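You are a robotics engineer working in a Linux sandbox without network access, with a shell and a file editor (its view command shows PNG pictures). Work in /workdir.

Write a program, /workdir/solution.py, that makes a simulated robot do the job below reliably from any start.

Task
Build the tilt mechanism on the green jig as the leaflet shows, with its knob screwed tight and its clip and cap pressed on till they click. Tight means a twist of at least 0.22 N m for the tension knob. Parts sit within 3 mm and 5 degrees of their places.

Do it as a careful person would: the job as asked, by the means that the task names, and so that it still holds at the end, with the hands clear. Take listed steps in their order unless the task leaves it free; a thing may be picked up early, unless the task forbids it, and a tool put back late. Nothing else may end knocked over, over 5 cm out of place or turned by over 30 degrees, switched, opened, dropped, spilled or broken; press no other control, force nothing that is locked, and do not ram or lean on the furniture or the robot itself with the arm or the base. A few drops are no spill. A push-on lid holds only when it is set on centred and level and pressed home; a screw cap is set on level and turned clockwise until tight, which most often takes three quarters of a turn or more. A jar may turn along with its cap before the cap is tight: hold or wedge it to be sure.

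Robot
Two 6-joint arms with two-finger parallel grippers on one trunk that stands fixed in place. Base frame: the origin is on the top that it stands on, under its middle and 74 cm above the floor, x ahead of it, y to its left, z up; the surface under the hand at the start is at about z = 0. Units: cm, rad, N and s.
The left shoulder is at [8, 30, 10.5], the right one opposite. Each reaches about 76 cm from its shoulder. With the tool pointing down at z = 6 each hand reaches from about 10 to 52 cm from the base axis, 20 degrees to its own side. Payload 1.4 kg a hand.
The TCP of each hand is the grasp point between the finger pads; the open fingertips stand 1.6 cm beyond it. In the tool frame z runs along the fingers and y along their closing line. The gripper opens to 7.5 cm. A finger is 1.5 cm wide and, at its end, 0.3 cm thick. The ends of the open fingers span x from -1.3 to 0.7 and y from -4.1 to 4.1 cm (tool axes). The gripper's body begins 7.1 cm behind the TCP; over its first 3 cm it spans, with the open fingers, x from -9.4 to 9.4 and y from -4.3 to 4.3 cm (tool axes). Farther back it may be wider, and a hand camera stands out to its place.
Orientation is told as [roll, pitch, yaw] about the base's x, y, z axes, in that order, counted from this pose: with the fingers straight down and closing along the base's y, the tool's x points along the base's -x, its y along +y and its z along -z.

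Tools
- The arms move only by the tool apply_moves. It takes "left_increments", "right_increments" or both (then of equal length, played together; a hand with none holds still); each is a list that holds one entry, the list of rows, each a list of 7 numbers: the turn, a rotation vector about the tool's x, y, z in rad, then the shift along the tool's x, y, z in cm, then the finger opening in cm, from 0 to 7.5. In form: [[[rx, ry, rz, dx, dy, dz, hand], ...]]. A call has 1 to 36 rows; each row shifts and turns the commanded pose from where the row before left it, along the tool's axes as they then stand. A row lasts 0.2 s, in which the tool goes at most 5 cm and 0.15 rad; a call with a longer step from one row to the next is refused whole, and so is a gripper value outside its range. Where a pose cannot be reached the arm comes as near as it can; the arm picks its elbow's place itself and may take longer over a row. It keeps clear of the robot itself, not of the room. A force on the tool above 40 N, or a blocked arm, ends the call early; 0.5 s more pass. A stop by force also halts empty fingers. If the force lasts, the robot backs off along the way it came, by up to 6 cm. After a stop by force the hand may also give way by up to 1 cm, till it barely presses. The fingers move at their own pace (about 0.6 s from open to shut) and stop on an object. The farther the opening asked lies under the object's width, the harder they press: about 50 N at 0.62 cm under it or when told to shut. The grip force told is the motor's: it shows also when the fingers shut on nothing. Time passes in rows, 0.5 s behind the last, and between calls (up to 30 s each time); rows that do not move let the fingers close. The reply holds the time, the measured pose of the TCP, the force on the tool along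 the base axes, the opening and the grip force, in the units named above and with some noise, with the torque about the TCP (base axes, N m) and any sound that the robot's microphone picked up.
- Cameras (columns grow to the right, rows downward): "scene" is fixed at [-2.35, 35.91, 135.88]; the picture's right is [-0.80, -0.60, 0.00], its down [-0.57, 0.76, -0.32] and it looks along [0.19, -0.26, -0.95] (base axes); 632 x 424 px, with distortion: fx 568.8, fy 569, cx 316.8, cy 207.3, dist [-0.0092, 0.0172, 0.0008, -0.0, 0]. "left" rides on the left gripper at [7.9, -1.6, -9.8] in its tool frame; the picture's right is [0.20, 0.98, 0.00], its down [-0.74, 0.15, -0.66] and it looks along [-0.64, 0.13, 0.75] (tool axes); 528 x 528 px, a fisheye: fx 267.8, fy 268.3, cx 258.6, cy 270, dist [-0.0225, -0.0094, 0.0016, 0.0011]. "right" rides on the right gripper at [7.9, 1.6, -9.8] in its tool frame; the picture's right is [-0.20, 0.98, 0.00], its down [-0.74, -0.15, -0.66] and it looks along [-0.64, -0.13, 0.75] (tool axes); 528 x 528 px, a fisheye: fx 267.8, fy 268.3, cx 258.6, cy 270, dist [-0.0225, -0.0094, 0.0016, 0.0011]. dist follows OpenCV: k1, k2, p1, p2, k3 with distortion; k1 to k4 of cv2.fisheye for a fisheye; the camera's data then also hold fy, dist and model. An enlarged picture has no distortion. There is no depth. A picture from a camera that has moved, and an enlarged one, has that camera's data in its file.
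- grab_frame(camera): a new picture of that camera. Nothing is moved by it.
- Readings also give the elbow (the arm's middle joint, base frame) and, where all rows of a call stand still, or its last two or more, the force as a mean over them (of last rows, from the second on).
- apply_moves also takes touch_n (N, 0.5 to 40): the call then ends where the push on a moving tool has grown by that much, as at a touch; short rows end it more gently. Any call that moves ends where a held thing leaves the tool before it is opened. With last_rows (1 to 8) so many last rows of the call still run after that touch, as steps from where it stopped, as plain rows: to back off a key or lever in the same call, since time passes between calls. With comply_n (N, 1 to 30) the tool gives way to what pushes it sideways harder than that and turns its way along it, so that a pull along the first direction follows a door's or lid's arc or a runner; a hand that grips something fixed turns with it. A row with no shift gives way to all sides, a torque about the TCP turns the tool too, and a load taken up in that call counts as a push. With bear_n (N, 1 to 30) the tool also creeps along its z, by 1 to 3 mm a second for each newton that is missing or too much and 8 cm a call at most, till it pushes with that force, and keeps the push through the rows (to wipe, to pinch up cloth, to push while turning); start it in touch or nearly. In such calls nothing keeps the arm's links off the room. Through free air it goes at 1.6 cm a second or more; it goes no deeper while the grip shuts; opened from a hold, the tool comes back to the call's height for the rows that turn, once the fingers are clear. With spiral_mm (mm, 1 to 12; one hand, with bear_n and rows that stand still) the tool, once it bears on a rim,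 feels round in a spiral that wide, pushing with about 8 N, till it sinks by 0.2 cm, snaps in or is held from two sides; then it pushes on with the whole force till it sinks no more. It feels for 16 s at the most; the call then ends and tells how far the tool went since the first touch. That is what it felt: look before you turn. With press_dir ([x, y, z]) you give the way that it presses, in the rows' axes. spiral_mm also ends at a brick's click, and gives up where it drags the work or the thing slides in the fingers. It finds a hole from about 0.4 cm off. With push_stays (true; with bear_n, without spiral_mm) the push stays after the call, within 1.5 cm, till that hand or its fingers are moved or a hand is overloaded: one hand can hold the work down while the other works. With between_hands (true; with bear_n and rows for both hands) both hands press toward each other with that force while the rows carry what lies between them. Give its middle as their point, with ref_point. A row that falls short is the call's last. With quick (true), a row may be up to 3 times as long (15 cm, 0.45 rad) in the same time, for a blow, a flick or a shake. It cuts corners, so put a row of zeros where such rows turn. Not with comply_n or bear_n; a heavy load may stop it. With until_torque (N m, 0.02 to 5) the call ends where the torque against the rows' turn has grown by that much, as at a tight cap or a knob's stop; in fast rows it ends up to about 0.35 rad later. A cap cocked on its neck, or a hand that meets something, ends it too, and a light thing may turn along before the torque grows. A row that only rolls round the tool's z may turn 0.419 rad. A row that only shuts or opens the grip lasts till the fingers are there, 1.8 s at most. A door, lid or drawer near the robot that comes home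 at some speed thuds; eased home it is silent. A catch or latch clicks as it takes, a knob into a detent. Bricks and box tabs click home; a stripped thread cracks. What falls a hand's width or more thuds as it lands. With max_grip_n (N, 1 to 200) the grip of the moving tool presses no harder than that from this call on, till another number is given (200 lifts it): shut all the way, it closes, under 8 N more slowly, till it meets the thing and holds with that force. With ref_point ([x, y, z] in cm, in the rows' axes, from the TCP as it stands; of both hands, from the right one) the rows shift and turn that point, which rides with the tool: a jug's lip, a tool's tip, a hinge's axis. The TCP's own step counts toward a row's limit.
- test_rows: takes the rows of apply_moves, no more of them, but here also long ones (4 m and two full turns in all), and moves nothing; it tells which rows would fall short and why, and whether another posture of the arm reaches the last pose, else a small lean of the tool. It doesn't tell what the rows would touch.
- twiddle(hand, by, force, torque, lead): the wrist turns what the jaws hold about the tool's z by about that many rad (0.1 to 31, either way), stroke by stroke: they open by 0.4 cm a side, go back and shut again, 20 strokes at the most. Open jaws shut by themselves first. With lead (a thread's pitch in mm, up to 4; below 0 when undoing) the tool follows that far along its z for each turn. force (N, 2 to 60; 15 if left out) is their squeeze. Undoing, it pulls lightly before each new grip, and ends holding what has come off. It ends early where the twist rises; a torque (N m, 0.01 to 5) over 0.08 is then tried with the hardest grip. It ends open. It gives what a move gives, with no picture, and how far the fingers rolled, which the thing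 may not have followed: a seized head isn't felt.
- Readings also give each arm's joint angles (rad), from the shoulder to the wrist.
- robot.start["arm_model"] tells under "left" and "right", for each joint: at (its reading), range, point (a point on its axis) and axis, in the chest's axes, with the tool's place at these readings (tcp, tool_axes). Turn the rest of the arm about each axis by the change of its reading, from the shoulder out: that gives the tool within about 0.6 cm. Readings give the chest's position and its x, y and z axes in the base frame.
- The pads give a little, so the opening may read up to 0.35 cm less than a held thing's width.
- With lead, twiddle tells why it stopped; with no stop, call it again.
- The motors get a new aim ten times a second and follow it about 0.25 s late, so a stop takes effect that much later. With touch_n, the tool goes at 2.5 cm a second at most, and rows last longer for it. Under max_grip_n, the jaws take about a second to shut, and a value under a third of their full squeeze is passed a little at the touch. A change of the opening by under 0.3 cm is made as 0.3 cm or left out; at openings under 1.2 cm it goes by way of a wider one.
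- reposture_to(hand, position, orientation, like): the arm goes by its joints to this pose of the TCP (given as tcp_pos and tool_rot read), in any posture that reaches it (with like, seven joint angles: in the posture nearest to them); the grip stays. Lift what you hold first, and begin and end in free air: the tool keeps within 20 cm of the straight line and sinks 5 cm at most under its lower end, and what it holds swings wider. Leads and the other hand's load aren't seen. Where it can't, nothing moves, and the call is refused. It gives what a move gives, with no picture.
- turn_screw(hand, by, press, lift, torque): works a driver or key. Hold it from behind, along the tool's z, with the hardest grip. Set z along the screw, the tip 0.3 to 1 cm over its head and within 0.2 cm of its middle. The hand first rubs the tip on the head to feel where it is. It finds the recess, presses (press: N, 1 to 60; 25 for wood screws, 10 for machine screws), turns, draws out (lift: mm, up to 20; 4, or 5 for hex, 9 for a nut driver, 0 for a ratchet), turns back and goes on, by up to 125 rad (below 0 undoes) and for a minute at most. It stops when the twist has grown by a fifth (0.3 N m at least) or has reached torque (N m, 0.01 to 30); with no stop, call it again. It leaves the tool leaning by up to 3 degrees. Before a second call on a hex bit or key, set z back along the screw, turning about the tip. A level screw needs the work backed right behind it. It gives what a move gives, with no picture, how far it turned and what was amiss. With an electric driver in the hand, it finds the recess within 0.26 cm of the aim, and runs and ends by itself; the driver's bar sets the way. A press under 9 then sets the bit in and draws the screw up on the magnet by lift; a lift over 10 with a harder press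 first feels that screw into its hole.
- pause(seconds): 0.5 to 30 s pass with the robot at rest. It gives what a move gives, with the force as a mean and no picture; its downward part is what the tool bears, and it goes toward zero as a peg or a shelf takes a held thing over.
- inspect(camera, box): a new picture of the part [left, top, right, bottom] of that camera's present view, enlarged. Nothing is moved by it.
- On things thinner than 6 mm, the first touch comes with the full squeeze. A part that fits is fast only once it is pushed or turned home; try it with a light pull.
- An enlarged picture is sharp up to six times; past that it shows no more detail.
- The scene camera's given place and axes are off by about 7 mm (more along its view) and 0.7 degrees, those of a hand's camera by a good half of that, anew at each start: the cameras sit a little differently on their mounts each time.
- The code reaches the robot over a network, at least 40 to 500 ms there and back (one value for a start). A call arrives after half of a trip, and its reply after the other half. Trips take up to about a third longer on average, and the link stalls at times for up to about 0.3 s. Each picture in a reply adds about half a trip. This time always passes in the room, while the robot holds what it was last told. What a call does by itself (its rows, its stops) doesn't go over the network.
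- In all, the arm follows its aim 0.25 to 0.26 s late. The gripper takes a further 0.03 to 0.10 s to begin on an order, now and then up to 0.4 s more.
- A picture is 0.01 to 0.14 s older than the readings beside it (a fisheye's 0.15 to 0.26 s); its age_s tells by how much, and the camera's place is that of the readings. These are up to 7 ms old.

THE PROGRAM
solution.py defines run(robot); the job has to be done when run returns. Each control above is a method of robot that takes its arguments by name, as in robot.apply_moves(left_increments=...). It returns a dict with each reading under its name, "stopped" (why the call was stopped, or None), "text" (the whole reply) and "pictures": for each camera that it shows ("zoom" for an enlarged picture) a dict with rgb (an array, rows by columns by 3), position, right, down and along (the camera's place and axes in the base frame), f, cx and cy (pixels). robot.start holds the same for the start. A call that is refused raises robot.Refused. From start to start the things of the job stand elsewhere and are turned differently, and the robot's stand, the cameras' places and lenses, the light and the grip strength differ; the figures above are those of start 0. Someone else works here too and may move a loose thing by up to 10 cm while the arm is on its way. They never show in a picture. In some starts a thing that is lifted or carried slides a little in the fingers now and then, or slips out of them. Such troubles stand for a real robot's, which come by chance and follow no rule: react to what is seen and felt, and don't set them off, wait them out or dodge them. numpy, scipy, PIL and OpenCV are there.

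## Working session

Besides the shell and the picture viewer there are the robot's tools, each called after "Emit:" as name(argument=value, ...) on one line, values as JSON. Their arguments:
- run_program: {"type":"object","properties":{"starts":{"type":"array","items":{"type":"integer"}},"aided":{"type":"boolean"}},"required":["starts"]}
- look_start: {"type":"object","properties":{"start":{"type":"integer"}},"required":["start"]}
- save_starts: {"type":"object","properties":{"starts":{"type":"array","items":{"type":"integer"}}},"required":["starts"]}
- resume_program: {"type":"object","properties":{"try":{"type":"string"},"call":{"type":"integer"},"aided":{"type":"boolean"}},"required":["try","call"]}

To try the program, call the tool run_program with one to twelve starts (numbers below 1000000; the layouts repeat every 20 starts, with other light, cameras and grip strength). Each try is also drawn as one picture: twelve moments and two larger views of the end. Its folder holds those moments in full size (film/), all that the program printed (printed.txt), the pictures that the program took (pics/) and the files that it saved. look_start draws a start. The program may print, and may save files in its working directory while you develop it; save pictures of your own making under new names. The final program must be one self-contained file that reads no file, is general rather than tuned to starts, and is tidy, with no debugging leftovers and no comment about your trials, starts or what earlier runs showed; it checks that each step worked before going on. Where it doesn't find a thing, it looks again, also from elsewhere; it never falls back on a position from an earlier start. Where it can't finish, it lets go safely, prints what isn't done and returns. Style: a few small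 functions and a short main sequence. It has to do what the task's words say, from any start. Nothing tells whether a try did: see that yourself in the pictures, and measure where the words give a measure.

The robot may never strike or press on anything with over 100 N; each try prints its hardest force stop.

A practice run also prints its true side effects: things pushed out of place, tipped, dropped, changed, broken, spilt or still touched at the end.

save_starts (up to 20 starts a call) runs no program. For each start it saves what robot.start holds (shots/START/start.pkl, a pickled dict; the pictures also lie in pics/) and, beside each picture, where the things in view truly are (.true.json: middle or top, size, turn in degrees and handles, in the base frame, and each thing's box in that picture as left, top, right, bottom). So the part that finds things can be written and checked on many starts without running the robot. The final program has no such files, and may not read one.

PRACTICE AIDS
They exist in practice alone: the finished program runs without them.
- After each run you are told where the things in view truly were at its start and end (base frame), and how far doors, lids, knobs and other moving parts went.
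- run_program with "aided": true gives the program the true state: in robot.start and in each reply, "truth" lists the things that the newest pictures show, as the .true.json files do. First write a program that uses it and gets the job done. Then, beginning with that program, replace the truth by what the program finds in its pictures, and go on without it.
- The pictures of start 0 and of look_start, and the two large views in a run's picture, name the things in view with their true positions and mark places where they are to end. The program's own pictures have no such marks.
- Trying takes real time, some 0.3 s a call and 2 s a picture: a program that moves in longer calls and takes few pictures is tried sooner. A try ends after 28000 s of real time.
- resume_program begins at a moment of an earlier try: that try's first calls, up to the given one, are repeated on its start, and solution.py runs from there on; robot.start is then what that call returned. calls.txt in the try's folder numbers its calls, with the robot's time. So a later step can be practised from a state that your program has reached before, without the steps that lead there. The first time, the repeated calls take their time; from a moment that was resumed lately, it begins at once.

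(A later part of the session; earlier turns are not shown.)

```bash
cd /workdir/src; cat c_models.py; cat /workdir/dev/cl3.py
```

```text
# ---------------------------------------------------------------- the hand, the jig and the parts

STUD = np.array([0.0, -6.2, 0.0])
STUD_TOP = 12.1
PIVOT = np.array([0.0, -0.47, 4.0])
TIPS = np.array([0.2, 0.0, 1.6])
ROUND, SIDE = 24, np.pi / 2
ALL_YAWS, ALL_LEANS, BOTH_WAYS = np.arange(ROUND) * np.pi / 12, np.arange(-3.15, 3.1, 0.1), (0.0, np.pi)
GREEN, BLUE, WHITE = np.array([-0.8, 1.2, -0.4]), np.array([-0.7, 0.0, 0.7]), np.full(3, 0.58)


@functools.lru_cache(maxsize=None)
def hand_shape(width, side):
    """The gripper at this opening with its camera, in the tool's frame; only the fingers have marks."""
    hand = Shape()
    for way in (-1, 1):
        def at(x, out, z):
            return np.array([x, way * (width / 2 + out), z])
        hand.line(at(0.5, 0, 1.6), at(-0.48, 0, 1.6), pitch=0.1).line(at(-0.48, 0, 1.6), at(-2.51, 0, -0.9), pitch=0.15)
        hand.line(at(0.66, 0, 1.6), at(0.66, 0.26, 1.6), pitch=0.08)
        hand.line(at(0.7, 0.31, 1.4), at(0.7, 0.754, -1.164), pitch=0.15)
        hand.line(at(0.7, 0.754, -1.164), at(0.77, 1.449, -3), pitch=0.15)
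        tip, waist, root = ([at(x, out, z) for x in xs for out in outs] for z, xs, outs in (
            (1.6, (-0.48, 0.66), (0, 0.26)), (-1.16, (-2.72, 0.7), (0, 0.75)), (-6, (-9, 0.75), (0.2, 2.6))))
        hand.solid(np.array(tip + waist)).solid(np.array(waist + root))
    hand.block((-9.5, 0.7), (-4.3, 4.3), (-9, -6.4)).block((-8, -1), (-3.2, 3.2), (-18, -9))
    return hand


@functools.lru_cache(maxsize=None)
def camera_shape(side):
    return Shape().block((6, 11.2), (-1.6 * side - 2.2, -1.6 * side + 2.2), (-13.5, -8.2))


def jig_shape():
    jig = Shape().block((-8.98, 8.98), (-11.98, 11.98), (0.06, 0.95)).block((-7.6, 7.6), (-10.2, 10.2), (0.9, 1.3))
    jig.slab(rectangle(0, 0, 9.0, 11.98), 0.09, 0.93, GREEN).slab(rectangle(0, 0, 7.6, 10.2), 1.0, 1.3, -GREEN)
    jig.loop(rectangle(-5.2, -5.5, 0.815, 2.216, 1.32), WHITE, 0.2)
    for x, y in rectangle(0, 0, 6.0, 8.8):
        jig.ring((x, y, 2.1), 0.2, tint=WHITE)
    for way in (-1, 1):
        jig.solid(np.array([(way * x, PIVOT[1] + y, z) for x in (2.93, 3.3)
                            for y, z in ((-2.6, 1.3), (2.6, 1.3), (-1.5, 5.3), (1.5, 5.3))]))
    jig.ring(STUD + 2.8 * Z, 1.11, tint=WHITE).solid(np.vstack([STUD + 1.1 * circle(Z, 12) + Z * z for z in (1.3, 2.78)]))
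    return jig.round([(0.395, 2.8), (0.395, STUD_TOP - 0.1), (0.3, STUD_TOP)], middle=STUD)


def jig_rim():
    rim = Shape()
    for way in (-1, 1):
        rim.block((way * 7.6, way * 9), (-12, 12), (0.5, 1)).block((-9, 9), (way * 10.2, way * 12), (0.5, 1))
    return rim


def leaflet_shape():
    sheet = np.array([(-9.6, -21, 0.3), (-9.6, 21, 0.3), (3.5, 21, 26.5), (3.5, -21, 26.5)])
    leaflet = Shape().loop(sheet, pitch=1.0).block((-9.6, 9.6), (-21, 21), (0, 0.3))
    return leaflet.solid(np.vstack([sheet, [(3.5, -10, 0), (3.5, 10, 0)]]))


def rest_shape():
    """The wooden rest of the pin and the clip, in the pin's frame."""
    return Shape().block((-0.5, 7.5), (-6.9, 2.1), (-2.6, -1.6)).block((1.0, 7.0), (-0.8, 0.8), (-1.6, 0.1))


def robot_shape():
    """The mast and the arms' feet, in the base frame."""
    body = Shape().round([(5.5, 0), (5.5, 3)]).round([(3.5, 3), (3.5, 40)])
    for way in (-1, 1):
        body.round([(5.5, 0), (5.5, 15)], middle=np.array([6, 30 * way, 0])).block((3.5, 10.5), (20 * way, 40 * way), (0, 0.6))
    return body


def washer_shape(radius, height, hole, bevel):
    washer = Shape().round([(radius, bevel), (radius, height - bevel)])
    return washer.ring(Z * (height - bevel), hole).ring(Z * bevel, hole)


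def cup_shape():
    cup = Shape().tube(Z * 0.03, Z * 1.15, 2.1).ring(Z * 0.03, 2.1).ring(Z * 1.15, 2.1)
    cup.ring(Z * 1.2, 1.877).ring(Z * 1.1, 1.777).ring(Z * 0.3, 0.464).ring(Z * 0.03, 0.464)
    spokes = circle(Z, 12)
    for start, end in zip(spokes, np.roll(spokes, 1, axis=0)):
        cup.solid(np.array([radius * spoke + Z * z for spoke in (start, end) for radius in (1.85, 2.1) for z in (0.1, 1.12)]))
    return cup.solid(np.vstack([2.1 * spokes + Z * z for z in (0.03, 0.27)]))


def spring_shape():
    spring = Shape().slab(1.7 * circle(Z, 48)[:, :2], 0.24, 3.76, BLUE).tube(Z * 0.24, Z * 3.76, 1.7, tint=BLUE)
    return spring.solid(np.vstack([1.7 * circle(Z, 16) + Z * z for z in (0.24, 3.76)]))


def knob_shape():
    angles = np.arange(48) * np.pi / 24
    spokes = np.c_[np.cos(angles), np.sin(angles), np.zeros(48)]
    knob = Shape().ring(Z * 3.0, 1.11)
    for radius, z in ((2.37, 0.02), (2.37, 2.79), (2.17, 3.0)):
        knob.loop(spokes * (radius + 0.094 * np.cos(8 * angles))[:, None] + Z * z)
    for spoke in spokes[::6]:
        knob.tube(1.74 * spoke + Z * 0.1, 1.74 * spoke + Z * 2.7, 0.725)
    return knob.solid(np.vstack([radius * spokes[::6] + Z * z for radius, z in ((2.47, 0), (2.47, 2.75), (2.25, 2.97))]))


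def cap_shape():
    return Shape().round([(1.6, 0.79), (1.6, 1.59), (1.4, 1.8)]).round([(1.03, 0.08), (1.03, 0.79)])


def housing_shape():
    housing = Shape().prism(rectangle(-6.255, 0, 8.615, 2.8), 0.03, 2.58).ring(Z * 2.58, 0.43)
    housing.round([(1.865, 2.58), (1.865, 5.19)], middle=-10.14 * X).ring((-10.14, 0, 5.19), 1.508)
    return housing.ring((-5.7, -2.8, 1.25), 0.43, Y).ring((-5.7, 2.8, 1.25), 0.43, Y)


def lever_shape():
    lever = Shape().pillow((-1.22, 1.22), (-1.1, 1.1), (0.0, 1.4), 0.14)
    for start, end in ((-9.11, -1.22), (1.22, 3.08)):
        lever.round([(0.4, start), (0.4, end)], X, 0.87 * Z)
    paddle = np.array([(-9.11, -0.89), (-9.11, 0.89), (-13.33, 1.47), (-13.94, 0.98), (-13.94, -0.98), (-13.33, -1.47)])
    return lever.slab(paddle, 0.2, 1.35, -WHITE, 0.2).solid(np.array([(x, y, z) for x, y in paddle for z in (0.2, 1.35)]))


def pin_shape():
    pin = Shape().round([(0.79, -1.475), (0.9, -1.37), (0.9, -0.08)], X).round([(0.403, 0), (0.403, 6.72)], X)
    return pin.round([(0.288, 6.72), (0.288, 7.59)], X).round([(0.403, 7.59), (0.403, 7.7), (0.2, 8.25)], X)


def clip_shape():
    clip = Shape().prism(rectangle(0, 0, 0.594, 1.186), 4.456, 5.58).prism(rectangle(0, 0, 0.329, 1.2), 3.054, 4.456)
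    for way in (-1, 1):
        clip.prism(rectangle(0, way * 0.755, 0.329, 0.445), 0.0, 3.054)
    return clip


class Hold:
    """A way to hold a part: a point on it, its width there, the hand's yaws and leans, and how far the tips go past."""

    def __init__(self, point, width, yaws=ALL_YAWS, leans=np.arange(-0.25, 0.7, 0.1), depth=0.0, cost=0.0, force=200):
        self.point, self.width, self.leans, self.cost, self.force = point, width, np.array(leans), cost, force
        self.allowed = np.isin(np.arange(ROUND), np.round(np.multiply(yaws, 12 / np.pi)) % ROUND)[:, None]
        self.grasps = np.array([[hand_pose(point, yaw, lean) @ pose(depth * Z - TIPS) for lean in leans] for yaw in ALL_YAWS])


class Thing:
    """Something to be found: its shape, its height where it lies about, and its colour beside the table's.

    The colour is (brightness, red over green, green over blue, spread of the brightness), as logarithms.
    It is looked for on the patch, which is the whole shape if none is given.
    """

    def __init__(self, name, shape, colour, symmetry=1, lying=0.0, patch=None):
        self.name, self.shape, self.colour, self.symmetry, self.lying = name, shape, np.array(colour), symmetry, lying
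        self.patch = patch or shape
        self.middle = (self.patch.skin.min(axis=0) + self.patch.skin.max(axis=0)) / 2
        self.size = norm(self.patch.skin - self.middle, axis=1).max()

    def spread(self, guess, height):
        """How unsure the pose is while the thing stands somewhere near a guess."""
        yaw = 0.001 if self.symmetry == ROUND else 0.3 * self.symmetry
        return np.array([0.01, 0.01, yaw if guess[2, 2] > 0.99 else 0.3, 3.0, 3.0, height])


class Falls:
    """How a part may lie after a fall: the angles about a hinge at which it rests, and further ways to hold it then.

    Where it leans on something, it is looked for at the slants, which are angles about the hinge and across it.
    """

    def __init__(self, rests, slants, holds, hinge=Y, reversible=False, sway=0.3):
        self.rests, self.slants, self.holds, self.hinge, self.reversible = rests, list(slants), holds, hinge, reversible
        self.sway = 0.3 ** 2 * np.eye(3) + (sway ** 2 - 0.3 ** 2) * np.outer(hinge, hinge)

    def spread(self, frame):
        return block_diag(frame[:3, :3] @ self.sway @ frame[:3, :3].T, 4 * np.eye(3))


class Part(Thing):
    """A thing to be built in: its seat on the jig, the step at which it enters there, and the ways to hold it."""

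    def __init__(self, name, shape, colour, seat, entry, holds, falls, symmetry=1, lying=0.0):
        super().__init__(name, shape, colour, symmetry, lying)
        self.seat, self.mouth, self.holds, self.falls = seat, norm(entry), holds, falls
        self.way = -entry / self.mouth
        self.flip = pivoted(self.middle, np.pi * X)

    def before(self, margin):
        """The step from the seat to where the part is this far from entering."""
        return -(self.mouth + margin) * self.way

    def turned_like(self, frame, other):
        """The pose that looks the same as frame and is turned most like the other."""
        if self.falls.reversible and frame[:3, 2] @ other[:3, 2] < 0:
            frame = frame @ self.flip
        turn = heading(inv(frame) @ other)
        return frame @ flat(yaw=turn if self.symmetry == ROUND else turn - wrap(turn, 2 * np.pi / self.symmetry))

    def misfit(self, frame):
        """How far this pose is from the seat: the turn, the distance along the part's way, and that across it."""
        miss = gap(self.seat, self.turned_like(frame, self.seat))
        return norm(miss[:3]), -miss[3:] @ self.way, norm(np.cross(miss[3:], self.way))

    def sits(self, frame):
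        return (np.abs(self.misfit(frame)) < (0.07, 0.6, 0.7)).all()

    def has_entered(self, frame):
        return (np.array(self.misfit(frame)) < (0.4, self.mouth + 0.5, 1.5)).all()

    def grounded(self, frame):
        """This pose lowered onto the table."""
        return shifted(frame, -Z * (frame[2, 3] if frame[2, 2] > 0.9999 else carry(frame, self.shape.skin)[:, 2].min()))

    def tipped(self, angle):
        return self.grounded(pose(axes=rot(angle * self.falls.hinge)))

    def laid(self, frame):
        """The pose in which the part comes to rest when it is let go like this over the table."""
        spins = [np.arctan2(-frame[2, 1], -frame[2, 0])] if self.symmetry > 2 else np.pi * np.arange(self.symmetry)
        ups = [frame[:3, :3] @ rot(Z * spin) @ rot(-angle * self.falls.hinge) @ Z for angle in self.falls.rests for spin in spins]
        up = max(ups, key=lambda one: one[2])
        return self.grounded(pivoted(carry(frame, self.middle), unit(np.cross(up, Z)) * np.arccos(min(up[2], 1))) @ frame)

    def disorder(self, frame):
        """0 if the part lies as the parts are laid out, 1 if it rests otherwise on the table, 2 if it leans on something."""
        if frame[2, 2] > 0.997 and abs(frame[2, 3] - self.lying) < 0.9:
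            return 0
        return 1 if norm(gap(frame, self.laid(frame)) * [14, 14, 14, 0, 0, 1]) < 0.9 else 2

    def spread(self, guess, height):
        return np.maximum(super().spread(guess, height), np.repeat([0.06 * (self.disorder(guess) == 2), 0], 3))


def slants(angles, *pitches):
    return list(itertools.product(angles, (0, *pitches, *np.negative(pitches))))


def round_part(name, shape, colour, seat, mouth, width, tips, waist, rests, symmetry=ROUND, force=200):
    """A round part that goes straight down into its seat; it is held at the height tips, or across its waist."""
    hold = Hold(tips * Z, width, ALL_YAWS[::ROUND // symmetry], force=force)
    spare = Hold(waist * Z, width, leans=ALL_LEANS, depth=min(waist - tips, 0.7), cost=0.4, force=force)
    falls = Falls(rests, slants(np.arange(0, max(rests) + 0.1, np.pi / 10)), [spare], Y, np.pi not in rests)
    return Part(name, shape, colour, pose(seat), mouth * Z, [hold], falls, symmetry)


def on_stud(height):
    return STUD + height * Z, STUD_TOP - height


JIG = Thing("green jig", jig_shape(), (-0.3, -0.38, 0.07, 0.5), patch=jig_rim())
ROBOT, LEAFLET, REST = robot_shape(), leaflet_shape(), rest_shape()
STOP = round_part("rubber stop", washer_shape(1.1, 1.5, 0.4, 0.1), (0.37, -0.08, -0.08, 0.35), (0, 7.4, 1.3), 1.1,
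                  2.2, 0.45, 0.75, (0, SIDE), force=18)
LEVER = Part("height lever", lever_shape(), (-0.3, -0.11, -0.18, 1.0), flat((0.08, 4.07, 1.3)), 1.15 * Z,
             [Hold(0.35 * Z, 2.2, BOTH_WAYS, (0.15, 0.25, 0.35, 0.45, 0.55))],
             Falls((0,), slants((0,), 0.2, 0.45),
                   [Hold(0.35 * Z, 2.2, BOTH_WAYS, cost=1.1), Hold((-5, 0, 0.45), 0.8, BOTH_WAYS, cost=1.2)], X, sway=0.02))
HOUSING = Part("rocker housing", housing_shape(), (-0.1, -0.13, -0.2, 0.5), flat(STUD + (-0.08, 0.05, 2.8), -SIDE), 9.3 * Z,
               [Hold((-10.14, 0, 3.0), 3.73, (SIDE - off, SIDE + off), cost=off) for off in ALL_YAWS[:5]],
               Falls((0, SIDE, -SIDE), slants(np.arange(-5, 6) * np.pi / 8, 0.22) + slants((-0.8, -0.4, 0, 0.4, 0.8), 0.47, 0.72),
                     [Hold((-10.14, 0, 4.0), 3.73, (SIDE, -SIDE), ALL_LEANS, 0.7, 0.6),
                      Hold((-6.0, 0, 0.7), 5.6, BOTH_WAYS, np.arange(-0.35, 0.5, 0.1), cost=2.0)], X))
PIN = Part("pivot pin", pin_shape(), (-0.2, 0.08, 0.45, 0.6), flat(PIVOT - 3.3 * X), -8.25 * X,
           [Hold((-1.0, 0, -0.55), 1.8, (0.0,), (0.45, 0.55))],
           Falls((0.064,), slants((-0.8, -0.35, 0.064, 0.45, 0.9)),
                 [Hold(-0.75 * X, 1.8, BOTH_WAYS, ALL_LEANS, 0.5, 1.1), Hold(2.5 * X, 0.8, BOTH_WAYS, ALL_LEANS, 0.4, 1.2)]),
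           lying=2.6)
CLIP = Part("pin clip", clip_shape(), (-0.25, 0.7, -0.05, 0.6), flat(PIVOT * Y + (3.85, 0, 1.3)), 4.0 * Z,
            [Hold(4.6 * Z, 2.37, BOTH_WAYS), Hold(4.6 * Z, 1.19, (-SIDE, SIDE), cost=0.12)],
            Falls((1.511,), slants((-0.3, 0, 0.3, 1.1, 1.511, 1.9), 0.2),
                  [Hold(z * Z, 2.37, BOTH_WAYS, ALL_LEANS, 0.3, cost) for z, cost in ((4.9, 0.12), (3.0, 1.3), (1.2, 1.4))]),
            symmetry=2, lying=1.0)
CUP = round_part("spring cup", cup_shape(), (0.2, -0.11, -0.15, 0.6), *on_stud(5.38), 4.2, 0.35, 0.6, (0, SIDE, np.pi))
SPRING = round_part("tension spring", spring_shape(), (-0.3, -0.36, -0.52, 0.6), *on_stud(5.68), 3.4, 1.4, 2.0, (0, SIDE))
DISC = round_part("thrust disc", washer_shape(1.9, 0.9, 0.43, 0.08), (0.5, -0.1, -0.13, 0.35), *on_stud(9.68),
                  3.8, 0.3, 0.45, (0, SIDE))
KNOB = round_part("tension knob", knob_shape(), (-0.75, -0.11, -0.19, 0.45), *on_stud(10.58), 4.99, 0.6, 1.5, (0, SIDE, np.pi), 8)
CAP = round_part("knob cap", cap_shape(), (-0.1, 0.38, 0.5, 0.5), STUD + 12.8 * Z, 0.8, 3.2, 1.0, 1.3, (0, 0.9, SIDE, np.pi))
PARTS = [STOP, LEVER, HOUSING, PIN, CLIP, CUP, SPRING, DISC, KNOB, CAP]


import sys,pickle; sys.path.insert(0,'/workdir')
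import solution; from solution import *
D=pickle.load(open('/workdir/dev/clips.pkl','rb'))
def pics_of(d,it):
    return [Picture(dict(p,rgb=cv2.imdecode(p['rgb'],1)),it['cam'],[(hand_shape(round(it['width'],1),d['side']),it['tool'])]) for p in it['pics']]
def v2(p=(0.33,1.2,0.31,0.62,0.5,3.054,4.42,5.6,0.6,1.2,0.14),pitch=0.1):
    t,w,g,c,ch,zb,zh,zt,hx,hy,r=p
    clip=Shape().pillow((-hx,hx),(-hy,hy),(zh,zt),r).block((-t,t),(-w,w),(zb,zh+0.1))
    for way in (-1,1):
        leg=[(w*way,0),(c*way,0),(g*way,ch),(g*way,zb),(w*way,zb)]
        clip.solid(np.array([(x,y,z) for x in (-t,t) for y,z in leg]))
        clip.line((way*t,-w,zb),(way*t,w,zb),pitch=pitch)
        for x in (-t,t):
            clip.line((x,*leg[0]),(x,*leg[1]),pitch=pitch).line((x,*leg[1]),(x,*leg[2]),pitch=0.2)
            for y,lo,hi,s in ((w-.02,0,zh,way),(g+.02,ch,zb,-way)):
                clip.tube(np.array([x-.02*np.sign(x),way*y,lo]),np.array([x-.02*np.sign(x),way*y,hi]),0.02,np.array([np.sign(x),s,0.]))
        clip.line((-t,way*w,0),(t,way*w,0),pitch=pitch).line((-t,way*w,zb),(t,way*w,zb),pitch=pitch)
    return clip
CASES=[]
for d in D:
    for it in [x for x in d['items'] if x['held']][:2]:
        CASES.append((d,it,pics_of(d,it)))
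def run(shape,spread,verbose=False):
    res=[]
    for d,it,pics in CASES:
        P=it['tool']@d['held']; T=it['tool']@d['taken']
        f=refine(shape,pics,P,grip_spread(it['tool'],T,spread),(0.15,0.1,0.06,0.05),(),T)
        e=np.degrees(wrap(heading(f.pose)-np.radians(it['yaw']+90),np.pi))
        c=carry(f.pose,2.8*Z)-it['true']
        res.append((d['side'],d['width'],len(pics),e,f.share,*c))
        if verbose: print(d['run'],np.round(res[-1],2))
    return np.array(res)
def report(name,r):
    for n in (1,2):
        s=''
        for side,w in ((1,2.37),(-1,2.37),(1,1.19)):
            m=r[(r[:,0]==side)&(r[:,1]==w)&(r[:,2]==n)]
            s+=f' | {m[:,3].mean():5.2f}±{m[:,3].std():.2f} max {np.abs(m[:,3]).max():.1f} sh {m[:,4].mean():.2f}'
        print(name,n,s)
if __name__=='__main__':
    for name,shape in (('old',CLIP.shape),('v2',v2())):
        for sz in (0.02,0.06):
            report(f'{name} {sz}',run(shape,np.array([0.01,0.03,sz,0.15,0.03,0.1])))
def v3(p=(0.33,1.2,0.31,0.62,0.5,3.054,4.42,5.6,0.6,1.2,0.14),pitch=0.15,cross=True,top=False):
    t,w,g,c,ch,zb,zh,zt,hx,hy,r=p
    clip=Shape().pillow((-hx,hx),(-hy,hy),(zh,zt),r).block((-t,t),(-w,w),(zb,zh+0.1))
    half=np.array([(w,zh),(w,0),(c,0),(g,ch),(g,zb)])
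    rim=np.vstack([half,half[::-1]*(-1,1)])
    for way in (-1,1):
        clip.solid(np.array([(x,way*y,z) for x in (-t,t) for y,z in half]))
        clip.face(np.c_[np.full(len(rim),way*t),rim],way*X,pitch)
        clip.face([(-t,way*w,zh),(-t,way*w,0),(t,way*w,0),(t,way*w,zh)],way*Y,pitch)
        if cross: clip.face([(way*t,-w,zb),(way*t,w,zb)],way*X,pitch)
    return clip
```

```bash
cd /workdir/src; cat a_geo.py e_find.py g_cell.py
```

```text
"""Builds the chair tilt mechanism on the green jig, with both arms and model-based vision.

Lengths are in cm, angles in rad. A pose is a 4 x 4 matrix. Once the jig is found, all poses
are told in its frame: the origin on the table under its middle, x away from the robot, z up.
"""
import functools
import itertools
import re

import cv2
import numpy as np
from scipy.linalg import block_diag
from scipy.optimize import least_squares
from scipy.spatial import ConvexHull
from scipy.spatial.transform import Rotation

inv = np.linalg.inv
norm = np.linalg.norm
X, Y, Z = np.eye(3)
DOWN = np.diag([-1.0, 1.0, -1.0])


class Trouble(Exception):
    """A step did not work out."""


class Impasse(Trouble):
    """A thorough search has brought nothing, so that trying again will hardly help."""


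# ---------------------------------------------------------------- poses

def rot(vector):
    return cv2.Rodrigues(np.asarray(vector, float))[0]


def rotvec(frames):
    return Rotation.from_matrix(frames[..., :3, :3].reshape(-1, 3, 3)).as_rotvec().reshape(*frames.shape[:-2], 3)


def pose(place=(0, 0, 0), axes=np.eye(3)):
    result = np.eye(4)
    result[:3, :3], result[:3, 3] = axes, place
    return result


def flat(place=(0, 0, 0), yaw=0.0):
    return pose(place, rot(Z * yaw))


def carry(frame, points):
    return np.asarray(points, float) @ frame[:3, :3].T + frame[:3, 3]


def shifted(frames, shift):
    result = np.array(frames)
    result[..., :3, 3] += shift
    return result


def nudged(frame, step):
    """The pose turned by step[:3] about its own origin and shifted by step[3:], in the outer axes."""
    return pose(frame[:3, 3] + step[3:], rot(step[:3]) @ frame[:3, :3])


def pivoted(point, turn):
    """The motion that turns by this rotation vector about a point."""
    return pose(point, rot(turn)) @ pose(-np.asarray(point))


def yawed(frame, turns):
    return [frame @ flat(yaw=turn) for turn in turns]


def gap(start, goal):
    """The step that nudges start into goal."""
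    turn = rotvec(goal[..., :3, :3] @ np.swapaxes(start[..., :3, :3], -1, -2))
    return np.concatenate([turn, goal[..., :3, 3] - start[..., :3, 3]], axis=-1)


def heading(frame):
    return np.arctan2(frame[1, 0] - frame[0, 1], frame[0, 0] + frame[1, 1])


def wrap(angle, period=2 * np.pi):
    return (angle + period / 2) % period - period / 2


def unit(vector):
    return vector / max(norm(vector), 1e-9)


def squared(columns):
    """The rotation nearest to these three axes."""
    left, _, right = np.linalg.svd(np.transpose(columns))
    return left @ right


def hand_pose(place, yaw=0.0, lean=0.0):
    """A tool pose whose fingers point down, leaning ahead about their closing line."""
    return pose(place, rot(Z * yaw) @ rot(-Y * lean) @ DOWN)


# ---------------------------------------------------------------- searching the table

CELLS = 3
CORNER = np.array([-5.0, -68.0])
CHART = np.dstack([*np.mgrid[0:79 * CELLS, 0:136 * CELLS] / CELLS + CORNER[:, None, None], np.zeros((79 * CELLS, 136 * CELLS))])
IN_REACH = (np.hypot(CHART[..., 0] - 8, np.abs(CHART[..., 1]) - 30) < 58) & (np.abs(CHART[..., 1]) < 60)
HUES = np.array([[1 / 3, 1 / 3, 1 / 3], [1, -1, 0], [0, 1, -1]], np.float32)


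def paint(canvas, outlines):
    """Fills the convex hulls of these lists of (row, column) points."""
    for points in outlines:
        hull = cv2.convexHull(np.clip(16 * points[:, ::-1], -1e6, 1e6).astype(np.int32))
        cv2.fillConvexPoly(canvas, hull, 1, shift=4)
    return canvas


def chart(picture, base, height, known):
    """The table as a map at this height: its colours, and where nothing known is in the way."""
    points, eye = carry(base, CHART + height * Z), picture.pose[:3, 3]
    pixels = picture.pixels(points).reshape(*CHART.shape[:2], 2)
    seen = picture.shows(pixels) & ((points - eye) @ picture.pose[:3, 2] > 0)
    corners = [carry(inv(base) @ place, hull) for shape, place in known + picture.blockers for hull in shape.hulls]
    eye = carry(inv(base), eye)
    shadows = [eye + (hull - eye) * (eye[2] - height) / np.maximum(eye[2] - hull[:, 2:], 0.5) for hull in corners]
    covered = paint(np.zeros(seen.shape, np.uint8), [(shadow[:, :2] - CORNER) * CELLS for shadow in shadows])
    seen &= cv2.dilate(covered, np.ones((3, 3))) == 0
    return sample(picture.tone, pixels) @ HUES.T, seen


def table_colour(colours, seen):
    warm = seen & (colours[..., 1] + colours[..., 2] > 0.15)
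    return np.median(colours[warm], axis=0) if warm.any() else np.zeros(3)


def blank_out(picture, before, base):
    """Paints in the table's colour all that looks as it did in an earlier picture of the same fixed camera."""
    change = cv2.GaussianBlur(picture.tone - before.tone, (0, 0), 0.8)
    change = norm(change - np.median(change, axis=(0, 1)), axis=2)
    picture.tone[change < max(0.1, 4 * np.median(change))] = inv(HUES) @ table_colour(*chart(picture, base, 0.0, []))


def likeness(colours, colour):
    """How much each of these colours is like that one, from 0 to 1."""
    spread = np.r_[colour[3], [0.42 * norm(colour[1:3])] * 2]
    return np.exp(-(((colours - colour[:3]) / spread) ** 2).sum(axis=-1) / 2).astype(np.float32)


def summed(image, area):
    return cv2.filter2D(image, -1, area, borderType=cv2.BORDER_CONSTANT)


def guesses(thing, rest, picture, base, known, contrast):
    """The likeliest poses of a thing that lies as in rest, by its colour and its footprint, as (score, pose), best first."""
    middle = carry(rest, thing.middle)
    rest = shifted(rest, middle * (-1, -1, 0))
    colours, seen = chart(picture, base, middle[2], known)
    like, seen = likeness(colours - table_colour(colours, seen), thing.colour) * seen, seen.astype(np.float32)
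    half = int((thing.size + 1.5) * CELLS)
    yaws = np.arange(48) * np.pi / 24 if thing.symmetry == 1 or rest[2, 2] < 0.9 else [0.0]
    scores = []
    for yaw in yaws:
        inside = paint(np.zeros((2 * half + 1,) * 2, np.float32),
                       [carry(flat(yaw=yaw) @ rest, hull)[:, :2] * CELLS + half for hull in thing.patch.hulls])
        around = cv2.dilate(inside, np.ones((9, 9))) - cv2.dilate(inside, np.ones((3, 3)))
        means = [summed(like, area) / np.maximum(summed(seen, area), least * area.sum())
                 for area, least in ((inside, 0.7), (around, 0.3))]
        scores.append(means[0] - contrast * means[1])
    best, which, found = np.max(scores, axis=0) * IN_REACH, np.argmax(scores, axis=0), []
    while len(found) < 4 and best.max() > max([0.1] + [0.5 * score for score, _ in found]):
        cell = np.unravel_index(np.argmax(best), best.shape)
        found.append((best[cell], base @ flat(CHART[cell], yaws[which[cell]]) @ rest))
        best[norm(CHART - CHART[cell], axis=2) < 1.5 + thing.size / 2] = 0
    return found


def close_ups(camera, thing, guess, reach):
    """New pictures of a thing: an enlarged one, after a whole one if that doesn't show it all."""
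    zoom = camera.look(carry(guess, thing.middle), thing.size + reach + 0.5)
    return [zoom] if zoom.shows(zoom.pixels(carry(guess, thing.patch.skin))).mean() > 0.9 else [camera.look(), zoom]


def examine(camera, thing, guess, known):
    """Fits a thing near a rough guess, which may have it the wrong way round."""
    pictures = close_ups(camera, thing, guess, 2.5)
    starts = (guess, guess @ pivoted(thing.middle, np.pi * Z)) if thing.symmetry == 1 else (guess,)
    turns = {1: (-0.08, 0.08), 2: np.arange(1, 12) * np.pi / 12, 8: (-0.26, 0.26), ROUND: ()}[thing.symmetry]
    spread = thing.spread(guess, 1.5 if thing is JIG else camera.height_error)
    fit = max((locate(thing.shape, pictures, start, spread, 2.5, yawed(start, turns), known) for start in starts), key=merit)
    note("examine", thing.name, getattr(camera, "name"), fit.share, fit.count, fit.pose[:3, 3], np.degrees(heading(fit.pose)), judge(thing, fit.pose))
    show(pictures[-1], (thing.shape, fit.pose))
    return fit


def attitudes(part):
    """For each way that a fallen part may lean, its poses at all yaws, with its middle at the origin."""
    hinge, yaws = part.falls.hinge, np.arange(0, 2 * np.pi, np.pi / (12 if part.size < 4 else 24))
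    return [[pose(axes=rot(yaw * Z) @ rot(pitch * np.cross(hinge, Z)) @ rot(angle * hinge)) @ pose(-part.middle) for yaw in yaws]
            for angle, pitch in part.falls.slants]


def settled(part, fit, pictures, known, obstacles, height_error):
    """Has a loosely fitted part rest on the table, unless the pictures show that it leans on something."""
    middle = carry(fit.pose, part.middle)
    ray, rest, resting = unit(middle - pictures[0].pose[:3, 3]), part.laid(fit.pose), Fit(fit.pose)
    rest = shifted(rest, (carry(rest, part.middle) - middle)[2] * (ray / min(ray[2], -0.3) - Z))
    if obstacles.distance(carry(rest, part.shape.skin) + 0.3 * Z).min() > -0.2:
        resting = refine(part.shape, pictures, rest, part.spread(rest, height_error), (0.4, 0.3, 0.2, 0.1, 0.06, 0.05), known)
    steps = np.outer(np.linspace(-1.5, 1.5, 61), ray)
    room = obstacles.distance(carry(fit.pose, part.shape.skin) + steps[:, None]).min(axis=1)
    best = np.argmin(np.abs(room) + 0.25 * norm(steps, axis=1))
    leaning = shifted(fit.pose, steps[best])
    propped = (carry(leaning, part.shape.skin)[:, 2].min() > 0.6
               or clearance([leaning], [(part.shape, np.eye(4))], obstacles)[0] < 0.6)
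    if propped and abs(room[best]) < 0.6 and merit(resting) < 0.75 * merit(fit):
        return Fit(leaning, fit.share, fit.count)
    return Fit(resting.pose, max(resting.share, 0.9 * fit.share), resting.count) if merit(resting) > 0.5 * merit(fit) else resting


def examine_fallen(camera, part, guess, known, obstacles, seen_before):
    """Fits a part that may lie anyhow in the direction of the guess, on the table or on other things."""
    reach = 1.2 + part.size / 8
    pictures = close_ups(camera, part, guess, reach + 0.5)
    sight_line = np.linspace(pictures[0].pose[:3, 3], carry(guess, part.middle), 400)
    ray = unit(sight_line[-1] - sight_line[0])
    point = sight_line[np.argmax(np.r_[obstacles.distance(sight_line[1:]) < 0, True])]
    reaches, grain = np.geomspace(np.clip(part.size / 6, 0.4, 1.0), 0.05, 7), np.clip(30 / part.size, 4, 14)

    def fits_from(poses, keep):
        starts = slide(part.shape, pictures[0], poses, reach, grain, known, keep)
        return [refine(part.shape, pictures, start, part.falls.spread(start), reaches, known) for start in starts]

    others = [fit for poses in attitudes(part) for fit in fits_from(
        [shifted(attitude, point - back * ray) for back in (0, 2.5) for attitude in poses], 1 + (part.symmetry > 2))]
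    same = fits_from([shifted(guess, back * ray) for back in (0, -1, 1)], 3)
    same, other = (max((settled(part, fit, pictures, known, obstacles, camera.height_error) for fit in sorted(fits, key=merit)[-6:]),
                       key=merit, default=Fit(guess)) for fits in (same, others))
    fit = other if merit(other) > (1.12 if seen_before else 1) * merit(same) else same
    if part.falls.reversible and fit.pose[2, 2] < 0:
        fit.pose = fit.pose @ part.flip
    note("fallen", part.name, camera.name, fit.share, fit.count, part.disorder(fit.pose), judge(part, fit.pose, np.eye(4)), "est tilt", np.degrees(np.arccos(np.clip(fit.pose[2, 2], -1, 1))))
    show(pictures[-1], (part.shape, fit.pose))
    return fit


def cartons(picture, base, known):
    """Large patches of cardboard, as upright shapes in the base frame."""
    colours, seen = chart(picture, base, 0.0, known)
    colours -= table_colour(colours, seen)
    brown = (seen & (colours[..., 1] + colours[..., 2] > 0.1)).astype(np.uint8)
    count, labels, sizes, _ = cv2.connectedComponentsWithStats(cv2.morphologyEx(brown, cv2.MORPH_OPEN, np.ones((3, 3))))
    boxes = Shape()
    for label in range(1, count):
        points = CHART[labels == label]
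        if sizes[label, cv2.CC_STAT_AREA] > 50 * CELLS ** 2 and points[:, 0].max() > CHART[-3, 0, 0]:
            outline = points[ConvexHull(points[:, :2]).vertices]
            boxes.solid(np.vstack([outline, outline + 10 * Z]))
    return boxes


# ---------------------------------------------------------------- the work cell

SURE = 0.75
EMPTY = 0.3
LEAST_SHARE = {JIG: 0.4, STOP: 0.55, LEVER: 0.45, HOUSING: 0.45, PIN: 0.45, CLIP: 0.25, CUP: 0.55, SPRING: 0.45, DISC: 0.6,
               KNOB: 0.38, CAP: 0.4}
SEARCH_ORDER = [CLIP, SPRING, CAP, PIN, HOUSING, KNOB, LEVER, CUP, DISC, STOP]


class SceneCamera:
    name, height_error = "scene", 0.15

    def __init__(self, robot):
        self.robot, self.pose = robot, camera_pose(robot.start["pictures"]["scene"])

    def look(self, point=None, radius=0.0):
        return shoot(self.robot, self.name, self.pose, point, radius)


class Cell:
    """The arms, the scene camera, the part in hand, and where everything else is believed to be."""

    def __init__(self, robot):
        self.arms, self.scene = [Arm(robot, "left"), Arm(robot, "right")], SceneCamera(robot)
        self.base, self.places, self.fixtures = np.eye(4), {}, {ROBOT: np.eye(4)}
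        self.fallen, self.hunches, self.decoys = set(), [], []
        self.before = self.load = None

    def take_origin(self, jig):
        """From now on, tells all poses in the jig's frame."""
        self.base = inv(flat(jig[:3, 3] * (1, 1, 0), heading(jig)))
        self.places, self.fixtures = {JIG: np.eye(4)}, {ROBOT: self.base}
        self.scene.pose = self.base @ self.scene.pose
        for arm in self.arms:
            arm.base = self.base

    def remember(self, thing, place):
        self.places[thing] = place
        if thing is PIN and not PIN.disorder(place):
            self.fixtures[REST] = place

    def doubt(self, thing):
        """Forgets where the thing was believed to be, and is wary of finding it just there again."""
        self.decoys.append(self.places.pop(thing))

    def shapes(self, but=None):
        return [(thing.shape, place) for thing, place in self.places.items() if thing is not but]

    def obstacles(self, but=None):
        """The table and all that is known to be on it, as one shape."""
        world = Shape()
        world.solids.append(np.array([[0, 0, 1.0, 0]]))
        for shape, place in self.shapes(but) + list(self.fixtures.items()):
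            world.add(shape, place)
        return world

    def travel(self, arm, goal):
        """Moves the other arm out of the way and this one to the goal."""
        for other in self.arms:
            if other is not arm:
                self.park(other)
        self.swing(arm, goal)

    def visit(self, arm, goal):
        """Takes the open hand to a place to look from; tells whether it got there."""
        if arm.grip < 7.5:
            arm.fingers(7.5)
        try:
            self.travel(arm, goal)
        except Trouble:
            return False
        arm.rest()
        return True

    def swing(self, arm, goal):
        load = [(self.load.part.shape, self.load.held)] if self.load and self.load.arm is arm else []
        for _ in range(2):
            free = arm.swing(route(arm, goal, load, self.obstacles()))
            if load and arm.width < EMPTY:
                raise Trouble(f"the {self.load.part.name} has slipped out of the fingers")
            if free:
                return
        arm.taboos.append(goal)
        raise Trouble(f"the {arm.name} arm is held up on its way")

    def park(self, arm):
        goal = arm.base @ hand_pose((8, 52 * arm.side, 17), 1.45 * arm.side, 0.2)
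        if norm(gap(arm.tool, goal)[3:]) > 6:
            self.swing(arm, goal)


def view_of(cell, arm, point):
    """A tool pose from which the hand camera looks down on this point, or None."""
    out = point - carry(arm.base, arm.chain.points[0])
    for height, lean in itertools.product((30, 26, 22), (0.2, 0.35, 0.05, 0.5, -0.1, 0.65)):
        axes = hand_pose(Z, np.arctan2(out[1], out[0]), lean)[:3, :3]
        ray = axes @ (-0.25, 0, 0.97)
        tool = pose(point + ray * height / ray[2] - axes @ arm.given_mount[:3, 3], axes)
        room = min(clearance([tool], hand_shapes(arm, 7.5), cell.obstacles())[0], tool[2, 3] - 10)
        if room > 4 and arm.reach(tool)[1] > 0.08 and arm.can_take([tool]):
            return tool
    return None


def lookouts(cell):
    """Yields cameras that overlook the table: the scene camera, then the hands' cameras from place to place."""
    for arm in cell.arms:
        cell.park(arm)
    arm.rest()
    yield cell.scene
    for arm in cell.arms:
        for x, y in ((22, 48), (46, 42), (28, 26), (48, 20), (38, 2), (18, 8)):
            tool = view_of(cell, arm, carry(cell.base, (x, y * arm.side, 0)))
            if tool is not None and cell.visit(arm, tool):
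                yield arm


def take_stock(cell, part):
    """Keeps a picture of everything but this part, so that it stands out if it falls."""
    cell.before = picture = next(lookouts(cell)).look()
    for hull in part.shape.hulls if part in cell.places else ():
        paint(picture.tone, [picture.pixels(carry(cell.places[part], hull))[:, ::-1]])


def search(cell, camera, thing, near=None):
    """Looks closely near a pose and at the likely places in the camera's view; the thing's pose, or None.

    A find that is weak, or that has misled before, is only noted as a hunch.
    """
    fallen = thing in cell.fallen
    known = masks = cell.shapes(thing) + [item for item in cell.fixtures.items() if item[0] is not REST]

    def fit_near(guess):
        if fallen and (thing.disorder(guess) or not thing.lying):
            fit = examine_fallen(camera, thing, guess, known, cell.obstacles(thing), guess is near)
        else:
            fit = examine(camera, thing, guess, known)
        return fit if fit.count > 15 else Fit(guess)

    best, least = Fit(None) if near is None else fit_near(near), LEAST_SHARE[thing]
    if best.share > (least if fallen else SURE):
        return best.pose
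    picture, contrast = camera.look(), 2.0
    if fallen and camera is cell.scene:
        blank_out(picture, cell.before, cell.base)
        masks, least, contrast = [], 0.8 * least, 1.0
        dump_scene(picture)
    rest = thing.tipped(thing.falls.rests[0]) if fallen else pose(thing.lying * Z)
    for score, guess in guesses(thing, rest, picture, cell.base, masks, contrast):
        if near is not None and norm(carry(guess, thing.middle) - carry(near, thing.middle)) > 14:
            continue
        note("guess", thing.name, float(score), guess[:3, 3])
        fit = fit_near(guess)
        if score * fit.share > 0.4 * least and all(norm(gap(decoy, fit.pose)[3:]) > 0.4 for decoy in cell.decoys):
            best = max(best, fit, key=lambda one: one.share)
        elif fit.share > least:
            cell.hunches.append((score * fit.share, thing, fit.pose))
        if best.share > (least if fallen else SURE):
            break
    expected = near is not None and norm(gap(near, best.pose)[3:]) < 1.5
    return best.pose if best.share > least * (0.75 if expected else 1) else None


def spot(cell, things, camera):
    """Searches this camera's view for the things that have no place yet; tells whether all have one now."""
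    for thing in things:
        place = None if thing in cell.places else search(cell, camera, thing)
        if place is not None:
            cell.remember(thing, place)
    return all(thing in cell.places for thing in things)


def find(cell, things, cameras):
    """Searches with one camera after another until all these things have a place; the best hunches are the last resort."""
    cell.hunches = []
    if not all(thing in cell.places for thing in things) and not any(spot(cell, things, camera) for camera in cameras):
        for _, thing, place in sorted(cell.hunches, key=lambda hunch: -hunch[0]):
            if thing not in cell.places:
                note("HUNCH", thing.name, place[:3, 3])
                cell.remember(thing, place)


def survey(cell):
    """Finds the jig, what stands behind it and the parts, as far as the scene camera shows them."""
    find(cell, [JIG], (cell.scene for _ in lookouts(cell)))
    if JIG not in cell.places:
        raise Trouble("the green jig is nowhere to be seen")
    cell.take_origin(cell.places[JIG])
    judge.base = cell.base
    fit = locate(JIG.shape, [cell.scene.look(np.zeros(3), 18)], np.eye(4), [0.012] * 3 + [1.5] * 3, 2.0)
    note("scene jig", fit.share, gap(np.eye(4), fit.pose))
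    if fit.share > LEAST_SHARE[JIG]:
        cell.scene.pose = inv(fit.pose) @ cell.scene.pose
    picture = cell.scene.look()
    fit = locate(LEAFLET, [picture], pose(24 * X), [0.01, 0.01, 0.1, 15, 15, 0.5], 16,
                 yawed(pose(24 * X), (-0.12, -0.08, -0.04, 0.04, 0.08, 0.12)))
    note("leaflet", fit.share, fit.pose[:3, 3])
    if fit.share > 0.35:
        cell.fixtures[LEAFLET] = fit.pose
    cell.fixtures[cartons(picture, cell.base, cell.shapes() + list(cell.fixtures.items()))] = cell.base
    spot(cell, SEARCH_ORDER, cell.scene)


def study_fingers(arm):
    """Finds how the hand camera sits, from pictures of the fingers."""
    for opening in (2.0, 4.0, 6.0):
        arm.fingers(opening)
        arm.rest()
        pictures = [Picture(picture.data, arm.given_mount) for picture in (arm.look(arm.tool[:3, 3], 4.5), arm.look())]
        fit = locate(hand_shape(round(arm.width, 2), arm.side), pictures, np.eye(4), [0.007] * 3 + [0.8] * 3, 1.6)
        note("fingers", arm.name, fit.share, gap(np.eye(4), fit.pose), arm.width)
        arm.finger_fit = max(fit, arm.finger_fit or fit, key=lambda one: one.share)
    arm.calibrate()


def viewpoints(cell, arm, count):
    """Tool poses from which the jig is seen, as unlike each other as the arm allows."""
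    bearing = np.arctan2(*-carry(arm.base, arm.chain.points[0])[1::-1])
    tools = []
    for yaw, lean, roll, height in itertools.product((0, -0.5, 0.5, -1.0, 1.0), (0.35, 0.1, 0.55), (0, -0.3, 0.3), (24, 28)):
        axes = hand_pose(Z, bearing + yaw, lean)[:3, :3] @ rot(X * roll)
        ray = axes @ (-0.36, 0, 0.93)
        tools.append(pose(ray * height / ray[2] - axes @ arm.given_mount[:3, 3], axes))
    tools = np.array(tools)
    joints, slack = arm.reach(tools)
    good = (slack > 0.08) & (tools[:, 2, 3] > 13) & (clearance(tools, hand_shapes(arm, 7.5), cell.obstacles()) > 4.5)
    if not good.any():
        raise Trouble(f"the {arm.name} hand can't get over the jig")
    tools, joints, chosen = tools[good], joints[good], [0]
    while len(chosen) < count:
        chosen.append(np.argmax(norm(joints[:, None] - joints[chosen], axis=2).min(axis=1)))
    return tools[chosen]


def study_jig(cell, arm):
    """Calibrates the arm on several views of the jig."""
    for tool in viewpoints(cell, arm, 12):
        if arm.reach(tool)[1] < 0.03 or not cell.visit(arm, tool):
            continue
        picture = arm.look()
        reach = 6.0 if len(arm.views) < 3 else 3.0
        fit = locate(JIG.shape, [picture], np.eye(4), [0.1] * 3 + [3.0] * 3, reach, yawed(np.eye(4), (-0.07, 0.07)))
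        note("view", arm.name, fit.share, gap(np.eye(4), fit.pose))
        if fit.share > 0.6:
            arm.views.append((arm.joints, inv(fit.pose) @ picture.pose))
            arm.calibrate()
        if len(arm.views) == 7:
            break
    if len(arm.views) < 4:
        raise Trouble(f"the {arm.name} camera doesn't see the jig")
```

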